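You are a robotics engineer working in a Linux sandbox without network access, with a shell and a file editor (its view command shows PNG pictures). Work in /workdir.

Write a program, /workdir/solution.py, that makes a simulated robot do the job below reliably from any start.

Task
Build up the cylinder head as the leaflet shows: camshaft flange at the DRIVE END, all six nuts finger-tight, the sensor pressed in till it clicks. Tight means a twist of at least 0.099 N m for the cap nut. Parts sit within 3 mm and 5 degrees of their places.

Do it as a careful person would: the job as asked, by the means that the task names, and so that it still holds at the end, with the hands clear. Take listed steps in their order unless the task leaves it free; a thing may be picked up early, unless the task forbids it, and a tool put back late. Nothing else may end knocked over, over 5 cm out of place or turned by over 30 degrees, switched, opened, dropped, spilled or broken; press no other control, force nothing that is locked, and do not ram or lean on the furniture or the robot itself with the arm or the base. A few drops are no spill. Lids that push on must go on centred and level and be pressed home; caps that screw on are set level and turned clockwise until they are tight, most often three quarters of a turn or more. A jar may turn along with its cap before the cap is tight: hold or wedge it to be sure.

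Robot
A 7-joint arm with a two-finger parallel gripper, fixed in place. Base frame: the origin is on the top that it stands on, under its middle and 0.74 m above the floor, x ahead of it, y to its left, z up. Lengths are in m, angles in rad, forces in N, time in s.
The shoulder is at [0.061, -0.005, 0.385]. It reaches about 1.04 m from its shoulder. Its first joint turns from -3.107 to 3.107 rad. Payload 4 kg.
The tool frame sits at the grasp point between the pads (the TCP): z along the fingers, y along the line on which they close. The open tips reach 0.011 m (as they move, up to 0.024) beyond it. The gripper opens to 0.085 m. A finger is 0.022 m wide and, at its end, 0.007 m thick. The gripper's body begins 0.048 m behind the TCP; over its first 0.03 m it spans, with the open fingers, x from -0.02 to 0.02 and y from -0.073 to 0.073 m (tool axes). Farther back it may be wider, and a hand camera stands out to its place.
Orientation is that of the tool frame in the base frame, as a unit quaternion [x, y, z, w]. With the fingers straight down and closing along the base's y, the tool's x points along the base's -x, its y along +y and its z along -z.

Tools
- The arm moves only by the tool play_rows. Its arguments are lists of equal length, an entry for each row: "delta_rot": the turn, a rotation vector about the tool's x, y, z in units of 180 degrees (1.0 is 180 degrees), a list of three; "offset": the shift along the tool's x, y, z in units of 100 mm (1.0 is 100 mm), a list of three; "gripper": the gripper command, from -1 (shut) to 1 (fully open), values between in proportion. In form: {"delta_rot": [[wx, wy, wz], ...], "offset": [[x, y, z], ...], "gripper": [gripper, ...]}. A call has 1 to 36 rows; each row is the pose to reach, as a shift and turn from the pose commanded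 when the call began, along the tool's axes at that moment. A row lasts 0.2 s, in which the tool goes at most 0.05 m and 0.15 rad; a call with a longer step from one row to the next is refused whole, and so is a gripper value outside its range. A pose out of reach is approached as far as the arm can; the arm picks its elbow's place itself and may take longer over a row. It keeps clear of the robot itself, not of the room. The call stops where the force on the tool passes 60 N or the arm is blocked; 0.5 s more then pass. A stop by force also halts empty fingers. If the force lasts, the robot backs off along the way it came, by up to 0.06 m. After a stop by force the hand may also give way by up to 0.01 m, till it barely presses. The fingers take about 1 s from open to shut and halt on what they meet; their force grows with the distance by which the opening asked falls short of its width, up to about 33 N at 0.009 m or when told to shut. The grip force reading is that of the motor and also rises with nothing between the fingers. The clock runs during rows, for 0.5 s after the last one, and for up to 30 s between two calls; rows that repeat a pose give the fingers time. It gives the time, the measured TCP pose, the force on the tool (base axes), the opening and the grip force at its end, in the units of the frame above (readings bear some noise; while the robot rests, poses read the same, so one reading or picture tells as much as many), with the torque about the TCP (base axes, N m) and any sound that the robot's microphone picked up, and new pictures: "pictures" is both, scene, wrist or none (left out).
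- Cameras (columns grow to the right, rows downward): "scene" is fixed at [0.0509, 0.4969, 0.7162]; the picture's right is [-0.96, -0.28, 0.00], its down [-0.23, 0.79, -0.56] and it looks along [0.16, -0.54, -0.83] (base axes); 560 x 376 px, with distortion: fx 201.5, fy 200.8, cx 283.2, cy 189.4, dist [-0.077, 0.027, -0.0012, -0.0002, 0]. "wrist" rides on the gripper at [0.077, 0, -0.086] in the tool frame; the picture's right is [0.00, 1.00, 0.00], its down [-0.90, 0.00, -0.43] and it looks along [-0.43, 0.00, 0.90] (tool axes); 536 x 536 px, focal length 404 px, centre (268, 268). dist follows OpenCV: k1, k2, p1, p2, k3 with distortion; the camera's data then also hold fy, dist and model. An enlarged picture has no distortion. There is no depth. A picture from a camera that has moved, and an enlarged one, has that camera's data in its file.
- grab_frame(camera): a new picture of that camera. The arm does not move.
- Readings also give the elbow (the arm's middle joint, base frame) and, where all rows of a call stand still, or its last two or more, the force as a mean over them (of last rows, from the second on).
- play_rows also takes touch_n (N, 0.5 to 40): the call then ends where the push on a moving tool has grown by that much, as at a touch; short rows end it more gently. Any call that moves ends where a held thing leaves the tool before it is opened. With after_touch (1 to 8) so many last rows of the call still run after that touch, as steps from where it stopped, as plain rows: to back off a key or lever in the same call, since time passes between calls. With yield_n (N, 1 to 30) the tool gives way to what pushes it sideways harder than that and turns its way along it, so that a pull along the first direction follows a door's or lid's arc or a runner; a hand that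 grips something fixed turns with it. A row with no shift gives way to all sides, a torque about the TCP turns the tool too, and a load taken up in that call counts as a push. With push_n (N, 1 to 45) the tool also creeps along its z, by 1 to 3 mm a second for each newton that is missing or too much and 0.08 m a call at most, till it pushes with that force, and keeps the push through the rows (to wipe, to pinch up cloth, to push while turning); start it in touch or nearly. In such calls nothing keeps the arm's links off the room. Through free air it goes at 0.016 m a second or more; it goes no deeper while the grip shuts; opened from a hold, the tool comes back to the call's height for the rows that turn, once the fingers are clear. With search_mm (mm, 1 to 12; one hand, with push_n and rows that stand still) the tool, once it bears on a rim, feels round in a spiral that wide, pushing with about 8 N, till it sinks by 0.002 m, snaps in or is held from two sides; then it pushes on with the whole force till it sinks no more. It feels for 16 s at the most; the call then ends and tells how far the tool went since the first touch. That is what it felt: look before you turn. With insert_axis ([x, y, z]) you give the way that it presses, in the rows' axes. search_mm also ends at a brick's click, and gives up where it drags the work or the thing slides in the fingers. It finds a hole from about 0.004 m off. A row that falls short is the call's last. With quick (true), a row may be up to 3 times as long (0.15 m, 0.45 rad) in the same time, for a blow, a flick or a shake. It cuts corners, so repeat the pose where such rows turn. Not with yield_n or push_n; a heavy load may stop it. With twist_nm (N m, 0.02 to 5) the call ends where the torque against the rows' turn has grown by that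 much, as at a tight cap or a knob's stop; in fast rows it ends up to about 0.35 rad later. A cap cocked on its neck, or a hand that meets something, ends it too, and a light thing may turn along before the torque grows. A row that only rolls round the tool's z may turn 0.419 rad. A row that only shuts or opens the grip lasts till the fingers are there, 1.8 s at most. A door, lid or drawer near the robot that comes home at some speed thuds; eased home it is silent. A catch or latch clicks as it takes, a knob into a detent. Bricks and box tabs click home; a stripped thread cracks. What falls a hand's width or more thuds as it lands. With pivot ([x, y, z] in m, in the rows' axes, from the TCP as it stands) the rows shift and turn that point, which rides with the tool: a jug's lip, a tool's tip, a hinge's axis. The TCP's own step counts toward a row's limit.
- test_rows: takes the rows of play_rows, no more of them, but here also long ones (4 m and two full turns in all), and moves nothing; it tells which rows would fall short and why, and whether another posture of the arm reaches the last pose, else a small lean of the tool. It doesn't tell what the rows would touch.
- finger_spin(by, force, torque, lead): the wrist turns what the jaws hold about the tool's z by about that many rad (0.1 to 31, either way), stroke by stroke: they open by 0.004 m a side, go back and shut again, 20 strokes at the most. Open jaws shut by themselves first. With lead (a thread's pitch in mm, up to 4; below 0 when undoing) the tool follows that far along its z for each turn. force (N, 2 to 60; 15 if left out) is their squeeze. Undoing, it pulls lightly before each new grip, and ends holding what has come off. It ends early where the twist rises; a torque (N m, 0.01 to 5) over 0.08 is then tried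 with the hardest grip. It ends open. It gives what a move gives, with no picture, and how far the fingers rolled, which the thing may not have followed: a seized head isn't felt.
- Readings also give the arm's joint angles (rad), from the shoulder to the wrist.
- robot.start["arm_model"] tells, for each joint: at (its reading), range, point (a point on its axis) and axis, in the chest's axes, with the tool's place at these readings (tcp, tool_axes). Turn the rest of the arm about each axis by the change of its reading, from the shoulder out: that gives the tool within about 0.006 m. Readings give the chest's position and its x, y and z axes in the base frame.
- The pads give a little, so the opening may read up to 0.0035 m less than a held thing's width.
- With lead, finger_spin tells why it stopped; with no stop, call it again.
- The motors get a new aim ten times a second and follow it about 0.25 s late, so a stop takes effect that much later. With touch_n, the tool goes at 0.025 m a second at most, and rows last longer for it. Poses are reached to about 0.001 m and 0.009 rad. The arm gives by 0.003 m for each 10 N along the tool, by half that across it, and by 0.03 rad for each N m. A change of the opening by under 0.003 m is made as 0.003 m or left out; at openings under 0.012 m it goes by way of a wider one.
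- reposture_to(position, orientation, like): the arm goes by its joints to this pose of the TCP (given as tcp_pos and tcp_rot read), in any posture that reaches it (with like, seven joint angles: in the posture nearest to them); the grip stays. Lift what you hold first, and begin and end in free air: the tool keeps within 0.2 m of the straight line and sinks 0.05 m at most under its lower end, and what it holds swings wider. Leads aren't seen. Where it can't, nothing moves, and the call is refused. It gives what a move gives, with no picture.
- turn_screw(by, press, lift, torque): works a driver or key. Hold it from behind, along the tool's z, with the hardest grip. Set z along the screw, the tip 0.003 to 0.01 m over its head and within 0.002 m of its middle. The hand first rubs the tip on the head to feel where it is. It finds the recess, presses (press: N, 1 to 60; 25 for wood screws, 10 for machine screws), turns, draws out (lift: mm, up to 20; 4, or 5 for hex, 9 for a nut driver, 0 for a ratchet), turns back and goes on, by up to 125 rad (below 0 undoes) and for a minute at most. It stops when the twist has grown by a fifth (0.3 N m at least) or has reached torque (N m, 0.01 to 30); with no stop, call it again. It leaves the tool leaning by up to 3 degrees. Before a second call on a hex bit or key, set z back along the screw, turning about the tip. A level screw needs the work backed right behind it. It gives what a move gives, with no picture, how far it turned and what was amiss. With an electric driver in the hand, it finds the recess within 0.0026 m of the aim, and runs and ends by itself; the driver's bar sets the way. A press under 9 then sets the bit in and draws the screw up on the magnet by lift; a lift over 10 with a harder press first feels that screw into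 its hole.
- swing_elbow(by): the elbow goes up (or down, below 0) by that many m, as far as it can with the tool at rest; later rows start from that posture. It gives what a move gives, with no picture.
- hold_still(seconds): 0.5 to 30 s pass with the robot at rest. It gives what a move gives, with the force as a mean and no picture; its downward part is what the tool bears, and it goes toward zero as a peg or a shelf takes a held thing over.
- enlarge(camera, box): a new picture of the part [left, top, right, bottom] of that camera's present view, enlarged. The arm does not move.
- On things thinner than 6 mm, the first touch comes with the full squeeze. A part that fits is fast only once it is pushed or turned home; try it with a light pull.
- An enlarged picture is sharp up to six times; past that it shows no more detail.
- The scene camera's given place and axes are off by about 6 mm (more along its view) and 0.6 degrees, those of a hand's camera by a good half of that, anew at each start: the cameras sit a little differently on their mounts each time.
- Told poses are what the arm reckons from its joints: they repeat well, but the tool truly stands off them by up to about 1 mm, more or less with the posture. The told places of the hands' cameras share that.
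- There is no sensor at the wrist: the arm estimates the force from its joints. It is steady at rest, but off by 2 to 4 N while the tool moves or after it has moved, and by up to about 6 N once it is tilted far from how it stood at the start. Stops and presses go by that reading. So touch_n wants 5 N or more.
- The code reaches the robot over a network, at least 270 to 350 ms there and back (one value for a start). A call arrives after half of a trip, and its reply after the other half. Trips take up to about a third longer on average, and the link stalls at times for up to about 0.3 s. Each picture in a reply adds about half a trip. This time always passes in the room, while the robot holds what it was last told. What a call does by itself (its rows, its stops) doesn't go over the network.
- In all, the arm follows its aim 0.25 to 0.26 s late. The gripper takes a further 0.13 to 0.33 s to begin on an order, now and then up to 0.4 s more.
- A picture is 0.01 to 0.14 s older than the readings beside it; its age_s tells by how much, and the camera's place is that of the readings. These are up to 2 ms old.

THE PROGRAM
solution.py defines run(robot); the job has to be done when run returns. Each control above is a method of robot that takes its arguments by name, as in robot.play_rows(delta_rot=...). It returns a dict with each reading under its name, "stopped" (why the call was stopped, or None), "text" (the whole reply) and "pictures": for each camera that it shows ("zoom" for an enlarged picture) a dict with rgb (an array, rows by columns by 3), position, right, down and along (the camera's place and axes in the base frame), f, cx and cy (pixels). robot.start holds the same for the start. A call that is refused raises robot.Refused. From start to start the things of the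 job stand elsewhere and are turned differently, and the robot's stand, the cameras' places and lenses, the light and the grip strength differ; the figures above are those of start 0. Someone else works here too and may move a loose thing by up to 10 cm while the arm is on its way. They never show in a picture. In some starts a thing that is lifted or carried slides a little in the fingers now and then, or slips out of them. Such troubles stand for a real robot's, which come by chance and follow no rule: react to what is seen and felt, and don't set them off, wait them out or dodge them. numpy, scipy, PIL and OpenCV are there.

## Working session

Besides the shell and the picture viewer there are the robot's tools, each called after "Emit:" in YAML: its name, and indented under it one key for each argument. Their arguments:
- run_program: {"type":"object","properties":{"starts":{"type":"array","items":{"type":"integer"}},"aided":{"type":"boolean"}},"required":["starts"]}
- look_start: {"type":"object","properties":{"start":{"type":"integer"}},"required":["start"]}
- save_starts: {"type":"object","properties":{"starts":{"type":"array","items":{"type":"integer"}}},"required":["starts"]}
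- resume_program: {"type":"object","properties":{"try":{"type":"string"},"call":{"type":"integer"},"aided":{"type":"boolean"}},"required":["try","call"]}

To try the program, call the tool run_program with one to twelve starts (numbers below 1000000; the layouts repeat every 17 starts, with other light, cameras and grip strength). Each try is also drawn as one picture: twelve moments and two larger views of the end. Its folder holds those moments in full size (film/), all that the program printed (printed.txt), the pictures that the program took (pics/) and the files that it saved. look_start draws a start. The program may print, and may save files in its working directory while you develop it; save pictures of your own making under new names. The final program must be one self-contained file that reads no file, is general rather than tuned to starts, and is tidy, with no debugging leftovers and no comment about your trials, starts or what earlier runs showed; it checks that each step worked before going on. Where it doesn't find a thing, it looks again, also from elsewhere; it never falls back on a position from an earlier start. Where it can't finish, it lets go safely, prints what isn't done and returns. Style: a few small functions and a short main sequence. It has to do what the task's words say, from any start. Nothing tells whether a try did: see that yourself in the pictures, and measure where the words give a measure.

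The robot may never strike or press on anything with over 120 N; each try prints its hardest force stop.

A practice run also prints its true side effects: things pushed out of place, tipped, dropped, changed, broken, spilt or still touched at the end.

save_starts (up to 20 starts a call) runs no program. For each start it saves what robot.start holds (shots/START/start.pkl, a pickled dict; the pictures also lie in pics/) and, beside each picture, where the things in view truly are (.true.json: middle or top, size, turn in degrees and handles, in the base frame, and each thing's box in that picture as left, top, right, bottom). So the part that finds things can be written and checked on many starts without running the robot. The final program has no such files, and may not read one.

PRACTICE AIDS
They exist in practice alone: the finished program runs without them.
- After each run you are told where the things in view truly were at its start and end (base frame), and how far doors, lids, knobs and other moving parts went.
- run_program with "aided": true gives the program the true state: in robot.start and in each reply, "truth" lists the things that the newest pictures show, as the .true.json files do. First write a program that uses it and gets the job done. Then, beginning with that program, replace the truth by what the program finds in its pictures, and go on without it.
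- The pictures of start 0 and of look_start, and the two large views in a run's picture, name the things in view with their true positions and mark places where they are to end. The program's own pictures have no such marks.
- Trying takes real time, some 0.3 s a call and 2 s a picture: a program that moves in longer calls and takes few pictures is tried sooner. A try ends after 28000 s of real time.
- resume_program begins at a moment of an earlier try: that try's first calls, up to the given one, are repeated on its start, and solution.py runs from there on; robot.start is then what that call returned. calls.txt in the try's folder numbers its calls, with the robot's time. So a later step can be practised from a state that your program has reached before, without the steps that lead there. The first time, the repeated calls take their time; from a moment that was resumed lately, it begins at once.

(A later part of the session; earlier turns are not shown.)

```bash
cd /workdir && wc -l dev/src/*.py && cat dev/src/00_head.py dev/src/05_shapes.py
```

```text
  174 dev/src/00_head.py
  249 dev/src/05_shapes.py
  143 dev/src/10_view.py
  213 dev/src/15_find.py
  166 dev/src/20_arm.py
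  170 dev/src/30_bench.py
  190 dev/src/40_plan.py
  147 dev/src/50_handle.py
  101 dev/src/55_finish.py
  115 dev/src/60_job.py
 1668 total
"""Build up the cylinder head: tappets, camshaft, bearing caps, nuts, sensor."""
import itertools
from collections import Counter
from contextlib import contextmanager, suppress
from dataclasses import dataclass, field, replace

import cv2
import numpy as np
from scipy.optimize import least_squares
from scipy.spatial.transform import Rotation

# The head's frame: x runs from the drive end to the sensor end, z = 0 is the bench.
DECK_Z, SADDLE_Z, STUD_Z = 0.095, 0.131, 0.165
BOLT_HOLES = np.array([[x, y, DECK_Z] for x in (-0.165, -0.094, 0, 0.094, 0.165) for y in (-0.048, 0.048)])
BORES_X = (-0.148, -0.112, -0.076, -0.040, 0.040, 0.076, 0.112, 0.148)
SADDLES_X = (0.0, -0.188, 0.188)
STUD_Y = 0.026
SENSOR_BORE = (0.130, 0.046)
NUT_TIGHT_Z = 0.1593
LEAD = 0.00125 / (2 * np.pi)

UPPER_ARM, FOREARM, HAND_LENGTH = 0.4208, 0.3143, 0.3095
CAMERA_AT, CAMERA_NOSE = np.array([[0.077, 0.0, -0.086], [0.096, 0.0, -0.076]])
CAMERA_PITCH = 0.4445
MAP_PIXEL = 0.0013
ROUGH_DOUBT = np.array([0.003, 0.003, 0.003, 0.05, 0.05, 0.1])
HELD_DOUBT = np.array([0.001, 0.0003, 0.002, 0.01, 0.05, 0.01])
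SEATED_DOUBT = np.array([0.0002, 0.0002, 0.003, 0.02, 0.02, 0.05])
HEAD_DOUBT = np.array([0.0007, 0.0007, 0.0007, 0.0002, 0.0002, 0.001])
HOVER = 0.055
X, Y, Z = np.eye(3)
RANDOM = np.random.default_rng(0)


class Mishap(Exception):
    """Something went wrong that another try may mend."""


class Loose(Mishap):
    """A part has to be taken again."""


class Lost(Loose):
    """A part has to be looked for; `thing` is how it was last known."""

    def __init__(self, text, thing):
        super().__init__(text)
        self.thing = thing


class Failed(Exception):
    """A step could not be done."""


# ---------------------------------------------------------------- geometry

def turn(vector):
    return Rotation.from_rotvec(vector).as_matrix()


def turn_vector(rot):
    return Rotation.from_matrix(rot).as_rotvec()


def wrap(angle):
    return (angle + np.pi) % (2 * np.pi) - np.pi


def unit(v):
    return v / np.maximum(np.linalg.norm(v, axis=-1, keepdims=True), 1e-12)


def heading(v):
    return np.arctan2(v[1], v[0])


def angle_between(a, b):
    return np.arccos(np.clip(a @ b, -1, 1))


def shortest_turn(a, b):
    return turn(unit(np.cross(a, b + 1e-9)) * angle_between(a, b))


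def level(angle):
    return np.array([np.cos(angle), np.sin(angle), 0.0])


class Pose:
    """A rigid placement; `a @ b` chains two of them and `a(points)` moves points."""

    def __init__(self, pos=(0, 0, 0), rot=np.eye(3)):
        self.pos, self.rot = np.array(pos, float), np.array(rot, float)

    def __call__(self, points):
        return np.asarray(points) @ self.rot.T + self.pos

    def __matmul__(self, other):
        return Pose(self(other.pos), self.rot @ other.rot)

    def carry(self, items):
        """Move boxes or edges, which are arrays of one point and three vectors each."""
        moved = items @ self.rot.T
        moved[:, 0] += self.pos
        return moved

    def inverse(self):
        return Pose(-self.pos @ self.rot, self.rot.T)

    def shifted(self, shift):
        return Pose(self.pos + shift, self.rot)

    def raised(self, height):
        return self.shifted(Z * height)

    def at_height(self, z):
        return Pose([*self.pos[:2], z], self.rot)

    def nudged(self, step):
        """Shifted by step[:3] and turned by step[3:], both in the outer frame."""
        return Pose(self.pos + step[:3], turn(step[3:]) @ self.rot)


def pointing_down(yaw, lean=0.0):
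    """Tool axes with the camera towards `yaw`; a positive lean swings the fingers that way too."""
    return turn(Z * yaw) @ np.diag([1.0, -1.0, -1.0]) @ turn(Y * lean)


def spun(angle):
    return Pose(rot=turn(Z * angle))


def boxes(*ranges):
    """Boxes (middle and three half edges) from their x, y and z ranges in mm."""
    ranges = np.array(ranges, float).reshape(-1, 3, 2) / 1000
    return np.concatenate([ranges.mean(axis=2)[:, None], np.ptp(ranges, axis=2)[:, None] / 2 * np.eye(3)], axis=1)


def box_gaps(a, b):
    """The gap between the boxes of each pair; below zero where they overlap."""
    sides_a, sides_b = unit(a[:, 1:]), unit(b[:, 1:])
    across = np.cross(sides_a[:, :, None], sides_b[:, None]).reshape(-1, 9, 3)
    axes = np.concatenate([sides_a, sides_b, unit(across + 1e-9)], axis=1)
    spans = np.abs(axes @ np.concatenate([a[:, :1] - b[:, :1], a[:, 1:], b[:, 1:]], axis=1).transpose(0, 2, 1))
    return (spans[..., 0] - spans[..., 1:].sum(axis=2)).max(axis=1)


def clearances(poses, moving, obstacles, far=0.02):
    """The gaps, up to `far`, by pose, moving box and obstacle."""
    placed = np.array([pose.carry(moving) for pose in poses])
    reaches = np.abs(placed[:, :, 1:]).sum(axis=2) + far
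    near = np.ones((*placed.shape[:2], len(obstacles)), bool)
    for axis, extents in enumerate(np.abs(obstacles[:, 1:]).sum(axis=1).T):
        near &= np.abs(placed[:, :, :1, axis] - obstacles[:, 0, axis]) < reaches[:, :, axis, None] + extents
    i, j, k = np.nonzero(near)
    gaps = np.full(near.shape, far)
    gaps[i, j, k] = np.minimum(box_gaps(placed[i, j], obstacles[k]), far)
    return gaps


def hidden(eye, points, obstacles):
    """Which of the points are behind or inside an obstacle, as seen from `eye`."""
    blocked, middle = np.zeros(len(points), bool), points.sum(axis=0) / max(len(points), 1)
    aside = np.linalg.norm(np.cross(obstacles[:, 0] - eye, unit(middle - eye)), axis=1)
    spread = np.linalg.norm(points - middle, axis=1).max(initial=0)
    for box in obstacles[aside < spread + np.linalg.norm(obstacles[:, 1:], axis=(1, 2))]:
        to_cube = np.linalg.inv(box[1:])
        start, way = (eye - box[0]) @ to_cube, (points - eye) @ to_cube + 1e-12
        low, high = (-1 - start) / way, (1 - start) / way
        enters, leaves = np.minimum(low, high).max(axis=1), np.maximum(low, high).min(axis=1)
        blocked |= (enters < np.minimum(leaves, 0.995)) & (leaves > 0)
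    return blocked


# ---------------------------------------------------------------- shapes (in mm)

def polygon(sides):
    angles = (np.arange(sides) + 0.5) * 2 * np.pi / sides
    return np.c_[np.cos(angles), np.sin(angles)]


def line(start, way, facings, spacing=0.003):
    """Samples of an edge: point, direction, and two normals that must both face the camera for it to show."""
    count = int(np.ceil(np.linalg.norm(way) / spacing))
    return [[start + way * (i + 0.5) / count, unit(way), a, b] for i in range(count) for a, b in facings]


def lathe(profile, corners=polygon(24), spacing=0.003):
    """The edges of a solid whose cross-section `corners` is scaled by the (radius, z) profile."""
    grid = np.array([[[r * x, r * y, z] for x, y in corners] for r, z in profile]) / 1000
    around, up = np.roll(grid, -1, axis=1) - grid, np.diff(grid, axis=0)
    faces = unit(np.cross(around[:-1] + around[1:], up))
    edges = []
    for j, i in np.ndindex(faces.shape[:2]):
        face, beside, below = faces[j, i], faces[j, i - 1], faces[j - 1, i]
        if j > 0:
            hollow = below @ up[j, i] > 1e-6
            edges += line(grid[j, i], around[j, i], [(below, face)] if hollow else [(face, face), (-face, below)], spacing)
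        if abs(face[2]) < 0.5:
            edges += line(grid[j, i], up[j, i], [(face, face if len(corners) < 8 else -beside), (-face, beside)], spacing / 2)
    return np.array(edges)


def block(half_x, half_y, low, high, spacing=0.003):
    return lathe([(0, low), (1, low), (1, high), (0, high)], np.sign(polygon(4)) * [half_x, half_y], spacing)


def ring(radius, at, rot=np.eye(3)):
    """A circle on a flat face."""
    return Pose(np.array(at) / 1000, rot).carry(lathe([(radius + 1, 0), (radius, 0), (0, 0)]))


def marks(points, normal, other=None):
    """Points of a surface in the form of edges."""
    return [[np.array(point) / 1000, Z, normal, normal if other is None else other] for point in points]


def band(radius, heights, mirrored=None):
    """Marks round a cylinder's wall; with `mirrored`, they show only where the wall mirrors that side of the room."""
    return np.concatenate([marks([radius * out + z * Z for z in heights], out,
                                 None if mirrored is None else 2 * (out @ mirrored) * out - mirrored)
                           for out in np.pad(polygon(24), ((0, 0), (0, 1)))])


def cap_edges():
    edges = [block(9.7, 35.7, -11, 10.6)]
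    edges += [ring(5, (0, y, 11 * side), turn(Y * np.arccos(side))) for y in (-26, 26) for side in (1, -1)]
    edges += [ring(13.6, (10 * side, 0, -11), turn(Y * side * np.pi / 2)) for side in (1, -1)]
    edges += [line(np.array([-0.01, y, -0.011]), X * 0.02, [(-Z, -Z)]) for y in (-0.0136, 0.0136)]
    edges = np.concatenate(edges)
    return edges[(edges[:, 0, 2] > -0.0111) & (np.hypot(edges[:, 0, 1], edges[:, 0, 2] + 0.011) > 0.0133)]


def patches(z, *groups):
    """Points of a top view with weights for its tones. A group is the weights and some areas (x0, x1, y0, y1)."""
    marks = []
    for weights, areas in groups:
        points = [(x, y, z) for x0, x1, y0, y1 in areas for x in np.arange(x0 + 0.5, x1) for y in np.arange(y0 + 0.5, y1)]
        marks.append(np.c_[np.array(points) / 1000, np.tile(weights / len(points), (len(points), 1))])
    return np.concatenate(marks)


LIGHT, GREEN, WARM = np.eye(3)
GREEN_RING, STEEL, BLACK = band(8.5, [-13.2]), band(8, [-21, -19, -17, -10, -8.5]), band(9.5, range(0, 21, 4))
SHINE = band(15.5, [-11, -8, -5, 5, 8, 11], -X)
ROUND_SHINE = np.array(marks([*itertools.product([0], (-19, -17, 17, 19), (-9, -3, 3, 9)),
                              *itertools.product([-10], (-9, -3, 3, 9), (-17, -15.5, 15.5, 17))], -X))
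CAMSHAFT_BANDS = sorted([(1000 * x - 7, 1000 * x + 7, 16) for x in BORES_X] + [
    (-10.3, 10.3, 13), (177.7, 198.3, 13), (-204, -199.5, 17), (-176.5, -172, 17), (-229.5, -219.5, 20.5)])


def camshaft_paint():
    gaps = [(a[1], b[0]) for a, b in zip(CAMSHAFT_BANDS, CAMSHAFT_BANDS[1:]) if not -200 < a[1] < -190]
    return patches(44, (LIGHT, [(a, b, -6, 6) for a, b, _ in CAMSHAFT_BANDS] + [(-199, -177, -6, 6)]),
                   (-LIGHT, [(a, b, -6, 6) for a, b in gaps]))


def sensor_paint():
    return patches(17, (0.6 * LIGHT, [(-22, -8, -6, 6)]), (GREEN, [(-16, -10, -6, 6)]), (-0.7 * LIGHT, [(-6, 22, -10, 10)]),
                   (-0.3 * LIGHT, [(-30, -25, -9, 9), (-24, -8, 10, 15), (-24, -8, -15, -10)]),
                   (0.4 * LIGHT, [(0, 28, 13, 18), (0, 28, -18, -13), (26, 31, -13, 13)]))


def rest_paint():
    def pairs(*xs):
        return [(x - 8, x + 8, y - 5, y + 5) for x in xs for y in (-23, 23)]

    return patches(36, (WARM, pairs(-94, 94)), (-WARM, pairs(-124, -64, 64, 124)))


def leaflet_paint():
    return patches(0, (0.8 * LIGHT, [(-210, 210, 1, 9)]), (-0.8 * LIGHT, [(-210, 210, -16, -8)]),
                   (0.2 * LIGHT, [(-205, -180, 1, 15), (180, 205, 1, 15)]),
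                   (-0.2 * LIGHT, [(-245, -220, 1, 15), (220, 245, 1, 15)]))


def camshaft_edges():
    profile = [(0, -229.5)] + [point for a, b, r in CAMSHAFT_BANDS for point in ((10.5, a), (r, a), (r, b), (10.5, b))]
    edges = lathe(profile, polygon(16), 0.007)
    radii = np.hypot(edges[:, 0, 0], edges[:, 0, 1])
    keep = np.where(np.abs(edges[:, 1, 2]) > 0.5, np.abs(radii - 0.016) > 0.0005, radii > 0.011)
    return edges[keep]


def hand_boxes(width):
    """The hand's bulk in the tool frame at this opening."""
    half, tip = 500 * width, 1000 * tip_reach(width)
    fingers = [((-11, 11), (side * half, side * (half + thick)), (tip - back, tip - front))
               for side in (1, -1) for thick, front, back in ((7.5, 0, 8), (14, 8, 42))]
    links = [((-deep, deep), (side * half, side * (half + 32)), (-48, tip - front))
             for side in (1, -1) for deep, front in ((14, 42), (20, 50))]
    return boxes(*fingers, *links, ((-20, 20), (38, 75), (-100, -35)), ((-20, 20), (-75, -38), (-100, -35)),
                 ((-20, 20), (-38, 38), (-75, -48)), ((-38, 38), (-20, 20), (-170, -75)), ((-32, 32), (-36, 36), (-170, -75)),
                 ((-55, -33), (-18, 18), (-115, -72)), ((-47, 47), (-47, 47), (-350, -170)),
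                 ((0, 85), (-45, 45), (-170, -125)), ((38, 96), (-22, 22), (-125, -76)))


def tip_reach(width):
    """How far the fingertips stand beyond the TCP at this opening."""
    return np.sqrt(0.0571 ** 2 - (width / 2 - 0.0049) ** 2) - 0.0324


def round_solid(radius, low, high):
    """Three crossed boxes that stand for a cylinder."""
    box = boxes(((-radius, radius), (-0.45 * radius, 0.45 * radius), (low, high)))
    return np.concatenate([spun(angle).carry(box) for angle in np.arange(3) * np.pi / 3])


def grips_round(count, width, z=0, start=0.0, cost=0):
    """Grips from all round the z axis; a grip is a closing axis, a width, the point between the pads and a cost."""
    return [(level(start + 2 * np.pi * i / count), width / 1000, Z * z / 1000, cost) for i in range(count)]


def grips_along(axis, width, point=(0, 0, 0), cost=0):
    return [(side * axis, width / 1000, np.array(point) / 1000, cost) for side in (1, -1)]


@dataclass(eq=False)
class Kind:
    """A kind of thing. Its dicts go by the quarter turns that it is tipped from having its z up."""
    name: str
    edges: np.ndarray
    solid: np.ndarray
    heights: dict                               # of its origin above what it rests on
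    yaw_span: float = 0.0                       # of the turns about z that look different
    paint: dict = field(default_factory=dict)   # for things that show patches better than edges
    least_score: float = 0.4                    # from which on the pictures bear it out
    held_score: float = 0.48                    # the same, beyond doubt, between the fingers
    grips: list = ()
    tips: dict = None                           # height of the fingertips above a grip's point
    turns: int = 24                             # ways round in which it goes into its place
    entry: float = 0.016                        # how far above its place it first meets the head
    slack: float = 0.006                        # how far above its place it may be let go
    slant: float = 0.0                          # how far its z dips when it lies on its side

    def resting(self, quarters):
        return Pose(Z * self.heights[quarters], turn(Y * (quarters * np.pi / 2 + self.slant * (quarters == 1))))


TAPPET = Kind(
    "tappet", lathe([(0, -13), (14.5, -13), (15.5, -12), (15.5, -2.5), (15.5, 1.5), (15.5, 12), (14.5, 13), (12, 13), (0, 13)]),
    round_solid(15, -13, 13), {0: 0.013, 1: 0.0155, 2: 0.013},
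    grips=grips_round(24, 31) + grips_along(Z, 26), tips={0: 0.004, 1: -0.007, 2: -0.002})
CAMSHAFT = Kind(
    "camshaft", camshaft_edges(),
    np.concatenate([round_solid(*part) for part in ((10, -219, 204), (20, -230, -219), (17, -204, -172),
                                                    (22, -155, -33), (22, 33, 155))]),
    {1: 0.028}, paint={1: camshaft_paint()}, least_score=0.22, held_score=0.3,
    grips=grips_round(48, 21, -22), tips={1: -0.012}, turns=48, entry=0.046, slack=0.003)
CAP = Kind(
    "bearing cap", cap_edges(), boxes(((-10, 10), (-36, 36), (-11, 11))), {0: 0.011, 1: 0.010, 2: 0.011}, np.pi,
    grips=grips_along(Y, 72) + grips_along(X, 20, cost=1) + grips_along(Z, 22, (0, 20, 0)) + grips_along(Z, 22, (0, -20, 0))
    + grips_along(X, 20, (0, 18, 0), 2) + grips_along(X, 20, (0, -18, 0), 2),
    tips={0: -0.001, 1: -0.005, 2: -0.003}, turns=2, entry=0.034, slack=0.008)
NUT = Kind(
    "nut", np.concatenate([lathe([(0, -6), (7.5, -6), (7.5, 6), (0, 6)], polygon(6), 0.002),
                           ring(4.3, (0, 0, 6)), ring(4.3, (0, 0, -6), turn(Y * np.pi))]),
    boxes(((-6.5, 6.5), (-7, 7), (-6, 6))), {0: 0.006, 1: 0.0065}, np.pi / 3,
    grips=grips_round(6, 13) + grips_along(Z, 12) + grips_along(Y, 15, cost=12), tips={0: -0.002, 1: -0.0035},
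    entry=0.004, slack=0.0015)
SENSOR = Kind(
    "sensor", lathe([(0, -23), (7, -23), (8, -22), (8, -14.1), (8.5, -14), (8.5, -12.4), (8, -12.3), (8, -7),
                     (11.5, -7), (11.5, -3), (9.5, -3), (9.5, 21.5), (8, 23), (0, 23)]),
    round_solid(9.5, -23, 23), {0: 0.023, 1: 0.011}, paint={1: sensor_paint()}, least_score=0.26, held_score=0.22,
    grips=grips_round(24, 19, 12) + grips_along(Z, 46), tips={0: -0.006, 1: -0.006}, slack=0.010, slant=0.082)
REST = Kind(
    "camshaft rest", np.concatenate([Pose([x, y, 0]).carry(block(8, 4.5, 0, 38))
                                     for x in (-0.094, 0.094) for y in (-0.0235, 0.0235)]),
    boxes(((-200, 200), (-8, 8), (0, 8)), *[((x - 8, x + 8), (-28, 28), (0, 38)) for x in (-94, 94)]), {0: 0.0}, np.pi,
    {0: rest_paint()}, 0.2)
STAND = Kind(
    "sensor stand", np.concatenate([lathe([(0, -9), (18, -9), (18, 9), (0, 9)]), ring(8.5, (0, 0, 9))]),
    round_solid(18, -9, 9), {0: 0.009})
LEAFLET = Kind(
    "leaflet", np.array(line(-0.21 * X, 0.42 * X, [(Z, Z)], 0.01)),
    Pose(rot=turn(-X * 0.475)).carry(boxes(((-225, 225), (-5, 100), (0, 300)))), {0: 0.0}, np.pi / 2,
    {0: leaflet_paint()})
HEAD = Kind(
    "cylinder head", np.concatenate([ring(6.7, 1000 * hole) for hole in BOLT_HOLES]),
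    boxes(((-214, 214), (-68.5, 68.5), (0, 94)),
          *[((-214, 214), (61 * s, 68.5 * s), (95, 101)) for s in (1, -1)],
          *[((207 * s, 214 * s), (-68, 68), (95, 101)) for s in (1, -1)],
          *[((x - 20, x + 20), (-93, 93), (0, 15)) for x in (-165, 165)],
          *[((x - 8, x + 8), (-90, 90), (15, 21)) for x in (-165, 165)],
          *[((x - 10, x + 10), (-36, 36), (95, 131)) for x in (-188, 0, 188)],
          *[((x - 4, x + 4), (y - 4, y + 4), (131, 165)) for x in (-188, 0, 188) for y in (-26, 26)]), {0: 0.0})
UNDER_FLANGE = boxes(((-231, -214), (-21, 21), (30, 131)))
ROBOT_PLATE = boxes(((-120, 120), (-140, 220), (0, 100)))
ROBOT_COLUMNS = boxes(((0, 120), (-60, 60), (100, 450)), ((-85, -35), (145, 195), (100, 900)))
BENCH_TOP = boxes(((-2000, 2000), (-2000, 2000), (-100, -2)))
LOW_CLUTTER = boxes(((-2000, 2000), (-2000, 2000), (-100, 30)))


@dataclass(eq=False)
class Thing:
    kind: Kind
    pose: Pose
    score: float = 0.0

    @property
    def solid(self):
        return self.pose.carry(self.kind.solid)

    @property
    def upward(self):
        """The direction in it that points up once it has settled on a level top."""
        axis = max([side * axis for axis in self.pose.rot.T for side in (1, -1)], key=lambda axis: axis[2])
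        return unit(axis - self.kind.slant * (self.quarters == 1) * self.pose.rot[:, 2])

    @property
    def quarters(self):
        """How far it is tipped: 0 (upright), 1 (on its side) or 2 (upside down)."""
        return min(self.kind.heights, key=lambda q: abs(angle_between(self.pose.rot[:, 2], Z) - q * np.pi / 2))

    @property
    def fallen(self):
        return self.quarters == 1 and 0 in self.kind.heights

    @property
    def plausible(self):
        return self.score > self.kind.least_score
```

```bash
cd /workdir && cat dev/src/10_view.py dev/src/15_find.py
```

```text
# ---------------------------------------------------------------- pictures

class View:
    """A picture of the hand camera; `mount` corrects the camera's told place and axes."""

    def __init__(self, picture, tool, width, mount):
        self.rgb = picture["rgb"]
        self.grey = self.rgb.mean(axis=2, dtype=np.float32)
        self.field, self.tones = edge_field(self.rgb), tones(self.rgb)
        self.fingers = tool.carry(hand_boxes(width)[:-1])
        axes = np.array([picture[k] for k in ("right", "down", "along")]).T
        self.told = Pose(picture["position"], Rotation.from_matrix(axes).as_matrix())
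        self.f, self.centre = picture["f"], np.array([picture["cx"], picture["cy"]]) - 0.5
        self.correct(mount)

    def correct(self, mount):
        self.camera = self.told @ Pose().nudged(mount)

    def project(self, points):
        local = (np.asarray(points) - self.camera.pos) @ self.camera.rot
        return local[..., :2] / np.maximum(local[..., 2:], 1e-3) * self.f + self.centre

    def on_plane(self, pixels, z):
        flat = (np.asarray(pixels) - self.centre) / self.f
        rays = np.concatenate([flat, np.ones_like(flat[..., :1])], axis=-1) @ self.camera.rot.T
        return self.camera.pos + rays * (z - self.camera.pos[2]) / np.minimum(rays[..., 2:], -1e-3)

    def sample(self, image, pixels):
        """The image's values at a two-dimensional array of pixels."""
        pixels = pixels.astype(np.float32)
        return cv2.remap(image, pixels[..., 0], pixels[..., 1], cv2.INTER_LINEAR, borderMode=cv2.BORDER_REPLICATE)

    def from_above(self, corner, pixel, size):
        """The picture spread on the plane of `corner`, at so many metres a pixel."""
        local = self.camera.inverse() @ corner
        lens = np.array([[self.f, 0, self.centre[0]], [0, self.f, self.centre[1]], [0, 0, 1]])
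        rgb = cv2.GaussianBlur(self.rgb, (0, 0), 0.3 * pixel * self.f / abs(self.camera.pos[2] - corner.pos[2]))
        return cv2.warpPerspective(rgb, lens @ np.c_[local.rot[:, :2] * pixel, local.pos], size,
                                   flags=cv2.INTER_LINEAR | cv2.WARP_INVERSE_MAP, borderMode=cv2.BORDER_REPLICATE)

    def inside(self, pixels, border=4):
        return ((pixels > border) & (pixels < np.array(self.grey.shape[::-1]) - 1 - border)).all(axis=-1)


def edge_field(rgb):
    """For each pixel a vector that is near 1 long on an edge and points along twice the angle of its normal."""
    image = cv2.GaussianBlur(rgb.astype(np.float32), (0, 0), 0.7)
    gx, gy = cv2.Sobel(image, -1, 1, 0) / 8, cv2.Sobel(image, -1, 0, 1) / 8
    field = np.dstack([(gx * gx - gy * gy).mean(axis=2), (2 * gx * gy).mean(axis=2)])
    return field / (cv2.dilate(np.hypot(field[..., 0], field[..., 1]), np.ones((3, 3))) + 6)[..., None]


def tones(rgb):
    """How light (logarithmic), green and warm each pixel is."""
    red, green, blue = rgb.astype(np.float32).transpose(2, 0, 1)
    greener = (green - np.maximum(red, blue)).clip(0)
    return np.dstack([np.log(((red + green + blue) / 3).clip(0, 200) + 10),
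                      (greener - cv2.blur(greener, (9, 9))).clip(0, 8) / 4, (red - blue) / (red + blue + 20)])


def doubled(normals):
    return np.c_[normals[:, 0] ** 2 - normals[:, 1] ** 2, 2 * normals[:, 0] * normals[:, 1]]


def grown(mask, pixels):
    return cv2.dilate(mask.astype(np.uint8), cv2.getStructuringElement(cv2.MORPH_ELLIPSE, (2 * pixels + 1,) * 2)) > 0


def bolt_hole_pixels(view):
    """Middles of the round black spots that have the size of a bolt hole and bright metal all round."""
    grey = cv2.GaussianBlur(view.grey, (0, 0), 0.7)
    bright = cv2.morphologyEx(grey, cv2.MORPH_CLOSE, np.ones((41, 41)))
    count, labels, stats, middles = cv2.connectedComponentsWithStats((grey < 0.4 * bright).astype(np.uint8))
    found = []
    for i in range(1, count):
        x, y, w, h, area = stats[i]
        if not 40 < area < 2500 or not view.inside(np.array([[x, y], [x + w, y + h]]), 6).all():
            continue
        window = np.s_[y - 6:y + h + 6, x - 6:x + w + 6]
        spot = labels[window] == i
        outline = view.on_plane(np.argwhere(spot & grown(~spot, 1))[:, ::-1] + [x - 6, y - 6], DECK_Z)
        radii = np.linalg.norm(outline - view.on_plane(middles[i], DECK_Z), axis=1)
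        around = grey[window][grown(spot, 4) & ~grown(spot, 2)]
        metal = np.median(around)
        if 0.005 < radii.mean() < 0.0075 and radii.std() < 0.0006 and metal > 70 and around.min() > 0.6 * metal:
            weight = np.clip((0.8 * metal - grey[window]) / (0.5 * metal), 0, 1) * grown(spot, 2)
            rows, columns = np.mgrid[window]
            found.append([np.average(columns, weights=weight), np.average(rows, weights=weight)])
    return np.array(found).reshape(-1, 2)


def match_bolt_holes(views):
    """The head's rough pose (up to a half turn) that explains most black spots, or None."""
    spots = np.vstack([view.on_plane(bolt_hole_pixels(view), DECK_Z) for view in views])
    best, best_score = None, 5.0
    for a, b in itertools.combinations(spots, 2):
        for p, q in itertools.permutations(BOLT_HOLES, 2):
            if abs(np.linalg.norm(a - b) - np.linalg.norm(p - q)) > 0.006 or p[1] > 0:
                continue
            rot = turn(Z * (heading(a - b) - heading(p - q)))
            head = Pose((a + b) / 2 - rot @ (p + q) / 2, rot)
            gaps = np.linalg.norm(head(BOLT_HOLES)[:, None] - spots, axis=2).min(axis=1)
            score = np.clip(1 - (gaps / 0.012) ** 2, 0, 1).sum()
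            if score > best_score:
                best, best_score = head, score
    return best


def calibrate(views, head):
    """Fit the head's pose and the camera's mount to the bolt holes."""
    matches = []
    for view in views:
        pixels = bolt_hole_pixels(view)
        gaps = np.linalg.norm(view.on_plane(pixels, DECK_Z)[:, None] - head(BOLT_HOLES), axis=2)
        near = gaps.min(axis=1) < 0.015
        matches.append((view, pixels[near], BOLT_HOLES[gaps.argmin(axis=1)[near]]))

    def moved(x):
        return head.nudged(np.r_[x[6:9], 0, 0, x[9]])

    def misfit(x):
        for view in views:
            view.correct(x[:6])
        errors = [(view.project(moved(x)(holes)) - pixels).ravel() for view, pixels, holes in matches]
        return np.concatenate(errors + [x[:6] / 0.03, [moved(x).pos[2] / 0.0005]])

    fit = least_squares(misfit, np.zeros(10), x_scale=0.001, loss="soft_l1", f_scale=0.5)
    misfit(fit.x)
    return moved(fit.x), fit.x[:6]


def sensor_end_forward(views, head):
    """Of the head's two possible poses, the one that has the word SENSOR where it belongs."""
    patch = np.stack(np.meshgrid(np.linspace(0.115, 0.145, 40), np.linspace(0.024, 0.028, 5), [DECK_Z]), -1)[:, :, 0]

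    def lettering(pose):
        pixels = [(view, view.project(pose(patch))) for view in views]
        values = [view.sample(view.grey, p) for view, p in pixels if view.inside(p).all()]
        return np.median([np.median(np.abs(np.diff(v))) / v.mean() for v in values if v.mean() > 60] or [0])

    return max(head, head @ Pose(rot=turn(Z * np.pi)), key=lettering)


# ---------------------------------------------------------------- finding things

def facing(edges, eye):
    return edges[(np.einsum("nij,nj->ni", edges[:, 2:], eye - edges[:, 0]) > 0).all(axis=1)]


def visible_edges(view, edges, obstacles):
    edges = facing(edges, view.camera.pos)
    edges = edges[view.inside(view.project(edges[:, 0]))]
    return edges[~hidden(view.camera.pos, edges[:, 0], np.concatenate([view.fingers, obstacles]))]


def edge_normals(view, edges):
    return unit(view.project(edges[:, 0] + 1e-4 * edges[:, 1]) - view.project(edges[:, 0]))[:, ::-1] * [1, -1]


def nearest_edges(view, edges, reach):
    """Look across each edge for its image: the strength and offset (pixels) found, and pixels per metre of motion."""
    points = edges[:, 0]
    pixels, normals = view.project(points), edge_normals(view, edges)
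    slopes = np.stack([((view.project(points + 1e-4 * axis) - pixels) * normals).sum(axis=1) for axis in (X, Y, Z)], 1) / 1e-4
    window = max(reach * np.median(np.linalg.norm(slopes, axis=1)), 0.8)
    offsets = np.linspace(-2 * window, 2 * window, 2 * int(max(2 * window, 8)) + 1)
    field = view.sample(view.field, pixels[:, None] + offsets[:, None] * normals[:, None])
    strengths = np.einsum("nkc,nc->nk", field, doubled(normals)) * np.exp(-0.5 * (offsets / window) ** 2)
    weights = np.exp(12 * (strengths - strengths.max(axis=1, keepdims=True)))
    return strengths.max(axis=1).clip(0), weights @ offsets / weights.sum(axis=1), slopes, window


def fit(thing, views, obstacles, doubt, frame=np.eye(3), start=np.zeros(6), reaches=(1.5, 1, 0.7, 0.5, 0.35, 0.25, 0.25)):
    """Move a thing till its edges lie on those in the pictures. `doubt` is how unsure its pose is, in `frame`."""
    to_base = np.kron(np.eye(2), frame) * doubt
    step, strengths = start / doubt, np.zeros(0)
    for reach in reaches:
        pose = thing.pose.nudged(to_base @ step)
        seen = [(view, visible_edges(view, pose.carry(thing.kind.edges), obstacles)) for view in views]
        normal, pull, strengths = np.eye(6), -step, np.zeros(0)
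        for view, edges in seen:
            if len(edges) > 10:
                strength, offset, slopes, window = nearest_edges(view, edges, reach / 1000)
                rows = np.c_[slopes, np.cross(edges[:, 0] - pose.pos, slopes)] @ to_base
                weighted = rows.T * strength ** 2 / (window ** 2 + offset ** 2)
                normal, pull, strengths = normal + weighted @ rows, pull + weighted @ offset, np.r_[strengths, strength]
        step = step + np.linalg.solve(normal, pull)
    return Thing(thing.kind, thing.pose.nudged(to_base @ step), strengths.sum() / (len(strengths) + 10))


def likeness(thing, views, obstacles, shifts=np.zeros((1, 3))):
    """For each shift of a fallen thing, how well its edges show, and the tones of its surfaces where they tell."""
    def mean(marks, tone=None, hiding=obstacles):
        total, count = np.zeros(len(shifts)), 0
        for view in views:
            shown = visible_edges(view, thing.pose.carry(marks), hiding)
            if len(shown):
                samples = view.sample(view.field if tone is None else view.tones, view.project(shown[:, :1] + shifts))
                weights = doubled(edge_normals(view, shown)) if tone is None else np.tile(tone, (len(shown), 1))
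                total, count = total + np.einsum("nkc,nc->k", samples, weights), count + len(shown)
        return total / count if count > 5 else total * np.nan

    edges = thing.kind.edges
    lengthwise = np.abs(edges[:, 1, 2]) > 0.5
    if thing.kind is TAPPET:
        around = mean(ROUND_SHINE, LIGHT, np.concatenate([obstacles, thing.pose.carry(round_solid(14, -13, 13))]))
        scores = 0.5 * (mean(edges[~lengthwise]) + mean(SHINE, LIGHT) - around)
    elif thing.kind is SENSOR:
        green, contrast = mean(GREEN_RING, GREEN) - mean(STEEL, GREEN), mean(STEEL, LIGHT) - mean(BLACK, LIGHT)
        scores = np.cbrt((mean(edges) + 0.5 * mean(edges[lengthwise])).clip(0) * green.clip(0, 1) * contrast.clip(0, 0.7))
    else:
        scores = mean(edges)
    return np.nan_to_num(scores)


def swept(thing, views, obstacles):
    """The three level turns of a fallen thing, each with a small level shift, that the pictures bear out best."""
    kind, found = thing.kind, []
    shifts = np.array(list(itertools.product(*[np.arange(-6, 7) * 0.0015] * 2, [0])))
    pivot, span = -0.013 * Z * (kind is SENSOR), np.pi / (2 if kind in (TAPPET, NUT) else 1)
    for yaw in heading(thing.pose.rot[:, 2]) + np.arange(-span, span, np.pi / 24):
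        pose = Pose(thing.pose(pivot), turn(Z * yaw) @ kind.resting(1).rot) @ Pose(-pivot)
        scores = likeness(Thing(kind, pose), views, obstacles, shifts)
        found.append(Thing(kind, pose.shifted(shifts[scores.argmax()]), scores.max()))
    return sorted(found, key=lambda other: -other.score)[:3]


def mosaic(views, area, z, obstacles, feature):
    """The mean of a feature over the views as seen from straight above, and the pose of its first pixel.

    `area` is a flat box, which is raised by z."""
    size = (2 * np.linalg.norm(area[1:3], axis=1) / MAP_PIXEL).astype(int)
    corner = Pose(area[0] - area[1] - area[2] + z * Z, unit(area[1:]).T)
    cells = corner(np.dstack(np.meshgrid(*[np.arange(3, n, 6) for n in size], [0])) * MAP_PIXEL)
    total, count = 0, np.zeros(size[::-1], np.float32)
    for view in views:
        seen = view.inside(view.project(cells))
        seen[seen] = ~hidden(view.camera.pos, cells[seen], np.concatenate([view.fingers, obstacles]))
        seen = cv2.resize(seen.astype(np.float32), size, interpolation=cv2.INTER_NEAREST)
        total, count = total + feature(view.from_above(corner, MAP_PIXEL, size)) * seen[..., None], count + seen
    plain = total.sum(axis=(0, 1)) / (count.sum() + 1)
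    return (total + 0.01 * plain) / (count[..., None] + 0.01), corner


def peaks(image, count):
    """Columns and rows of the highest local maxima."""
    found = np.argwhere((image == cv2.dilate(image, np.ones((7, 7)))) & (image > 0.1 * image.max()))
    return found[np.argsort(-image[tuple(found.T)])[:count], ::-1]


def top_view(kind, quarters, yaw):
    """Groups of marks that all show on a thing from above; a mark is a point and the weights of the features there."""
    if quarters in kind.paint:
        return [np.c_[spun(yaw)(kind.paint[quarters][:, :3]), kind.paint[quarters][:, 3:]]]
    edges = facing(kind.resting(quarters).carry(kind.edges), 5 * Z)
    edges = edges[np.abs(edges[:, 1, 2]) < 0.9]
    lengthwise = np.abs(edges[:, 1, 0]) > np.abs(edges[:, 1, 1])
    groups = [spun(yaw).carry(edges[which]) for which in (lengthwise, ~lengthwise)]
    return [np.c_[group[:, 0], -doubled(unit(group[:, 1, :2])) / len(group)] for group in groups]


def guesses(kind, quarters, views, area, obstacles, count):
    """Rough places where the looks of a thing, tipped by so many quarter turns, match the pictures best."""
    points = np.vstack(top_view(kind, quarters, 0))[:, :3]
    radius, height = np.linalg.norm(points[:, :2], axis=1).max(), np.median(points[:, 2])
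    image, corner = mosaic(views, area, height, obstacles, tones if quarters in kind.paint else edge_field)
    shrink = 1 + int(radius / 0.1)
    pixel, period = MAP_PIXEL * shrink, 2 * np.pi if quarters == 1 else kind.yaw_span
    image, half = cv2.blur(image, (shrink, shrink))[::shrink, ::shrink], int(radius / pixel) + 3
    best, yaws = np.zeros((2, *image.shape[:2]), np.float32)
    image = cv2.copyMakeBorder(image, half, half, half, half, cv2.BORDER_REPLICATE)

    def matched(marks):
        columns, rows = np.round(marks[:, :2] / pixel + half).astype(int).T
        template = np.zeros((2 * half + 1, 2 * half + 1, image.shape[2]), np.float32)
        np.add.at(template, (rows, columns), marks[:, 3:])
        return cv2.matchTemplate(image, cv2.GaussianBlur(template, (0, 0), 0.6), cv2.TM_CCORR).clip(0)

    for yaw in np.linspace(-period / 2, period / 2, int(period * radius / pixel / 2.5) + 1, endpoint=False):
        match = np.prod([matched(marks) for marks in top_view(kind, quarters, yaw)], axis=0)
        yaws[match > best], best = yaw, np.maximum(best, match)
    return [Thing(kind, corner @ Pose([x * pixel, y * pixel, -height]) @ spun(yaws[y, x]) @ kind.resting(quarters), best[y, x])
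            for x, y in peaks(best, count)]


def solids(things):
    return np.concatenate([thing.solid for thing in things] + [np.zeros((0, 4, 3))])


def overlaps(thing, obstacles):
    return clearances([thing.pose], thing.kind.solid, obstacles).min(initial=0) < -0.006


def best_fit(thing, views, obstacles, spread=0.004):
    """The best of several fits, begun up to `spread` away from the thing's pose."""
    views = [view for view in views if view.inside(view.project(thing.pose.pos))]
    starts = [np.zeros(3)] + [side * spread * axis for axis in (X, Y, Z) for side in (1, -1) if spread]
    best = max((fit(thing, views, obstacles, ROUGH_DOUBT, start=np.r_[start, 0, 0, 0],
                    reaches=(3, 2, 1.5, 1, 0.7, 0.5, 0.35, 0.3)) for start in starts), key=lambda fitted: fitted.score)
    if angle_between(best.upward, Z) < 0.07:
        best.pose = Pose(best.pose.pos, shortest_turn(best.upward, Z) @ best.pose.rot)
    return best


def locate(thing, views, obstacles, spread):
    """The thing as the pictures show it near its supposed pose; one that has fallen over may point any way."""
    if not thing.fallen:
        return best_fit(thing, views, obstacles, spread)
    views = [view for view in views if view.inside(view.project(thing.pose.pos))]
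    starts = swept(thing, views, obstacles)
    fits = [best_fit(start, views, obstacles, 0) for start in [thing, *starts]]
    if thing.kind in (TAPPET, SENSOR):
        fits = starts + [replace(one, score=likeness(one, views, obstacles)[0]) for one in fits]
    best = max(fits, key=lambda one: one.score)
    return replace(best, score=min(best.score, CAP_))


def right_way_round(camshaft, views, obstacles):
    """Of a camshaft and the same one end for end, the one whose ends match the pictures better."""
    for _ in range(3):
        camshaft = best_fit(camshaft, views, obstacles, 0.006)
    both = [camshaft, best_fit(Thing(CAMSHAFT, camshaft.pose @ Pose(rot=turn(X * np.pi))), views, obstacles)]
    ends = replace(CAMSHAFT, edges=CAMSHAFT.edges[np.abs(CAMSHAFT.edges[:, 0, 2]) > 0.165])
    scores = [fit(Thing(ends, one.pose), views, obstacles, ROUGH_DOUBT / 10, reaches=(0.7, 0.5)).score for one in both]
    print(" ends", round(camshaft.score, 2), np.round(scores, 2))
    best = both[np.argmax(scores)]
    return replace(best, score=(best.score + max(scores)) / 2)


def wrong_side_up(tappet, view, obstacles):
    """Whether a standing tappet's top plainly shows the other face than it is thought to: one has a darker disc."""
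    circles = tappet.pose(np.pad(polygon(24), ((0, 0), (0, 1))) * [[[0.0105]], [[0.0135]]]) + 0.013 * tappet.upward
    shown = ~hidden(view.camera.pos, circles[1], np.concatenate([view.fingers, obstacles]))
    if tappet.quarters == 1 or shown.sum() < 12:
        return False
    middle, rim = view.sample(view.grey, view.project(circles[:, shown]))
    if tappet.quarters == 2:
        return np.median(rim - middle) > 18
    return np.median(middle) < 195 and np.median(rim - middle) < 8


def find(kind, views, area, obstacles, count=1, ways=(0,)):
    """Up to `count` things of a kind that rest on `area`, tipped by any of these numbers of quarter turns."""
    found, best = [], []
    for quarters in ways:
        painted = quarters in kind.paint
        free = (guess for guess in guesses(kind, quarters, views, area, obstacles, 40) if painted or not overlaps(guess, obstacles))
        for guess in itertools.islice(free, 3 if painted else count + 3):
            thing = right_way_round(guess, views, obstacles) if kind is CAMSHAFT else locate(guess, views, obstacles, 0.006 * painted)
            found.append((thing.score + 0.15 * painted * guess.score, thing))
    for _, thing in sorted(found, key=lambda pair: -pair[0]):
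        if thing.plausible and not overlaps(thing, np.concatenate([obstacles, solids(best)])):
            best.append(thing)
    return best[:count]
```

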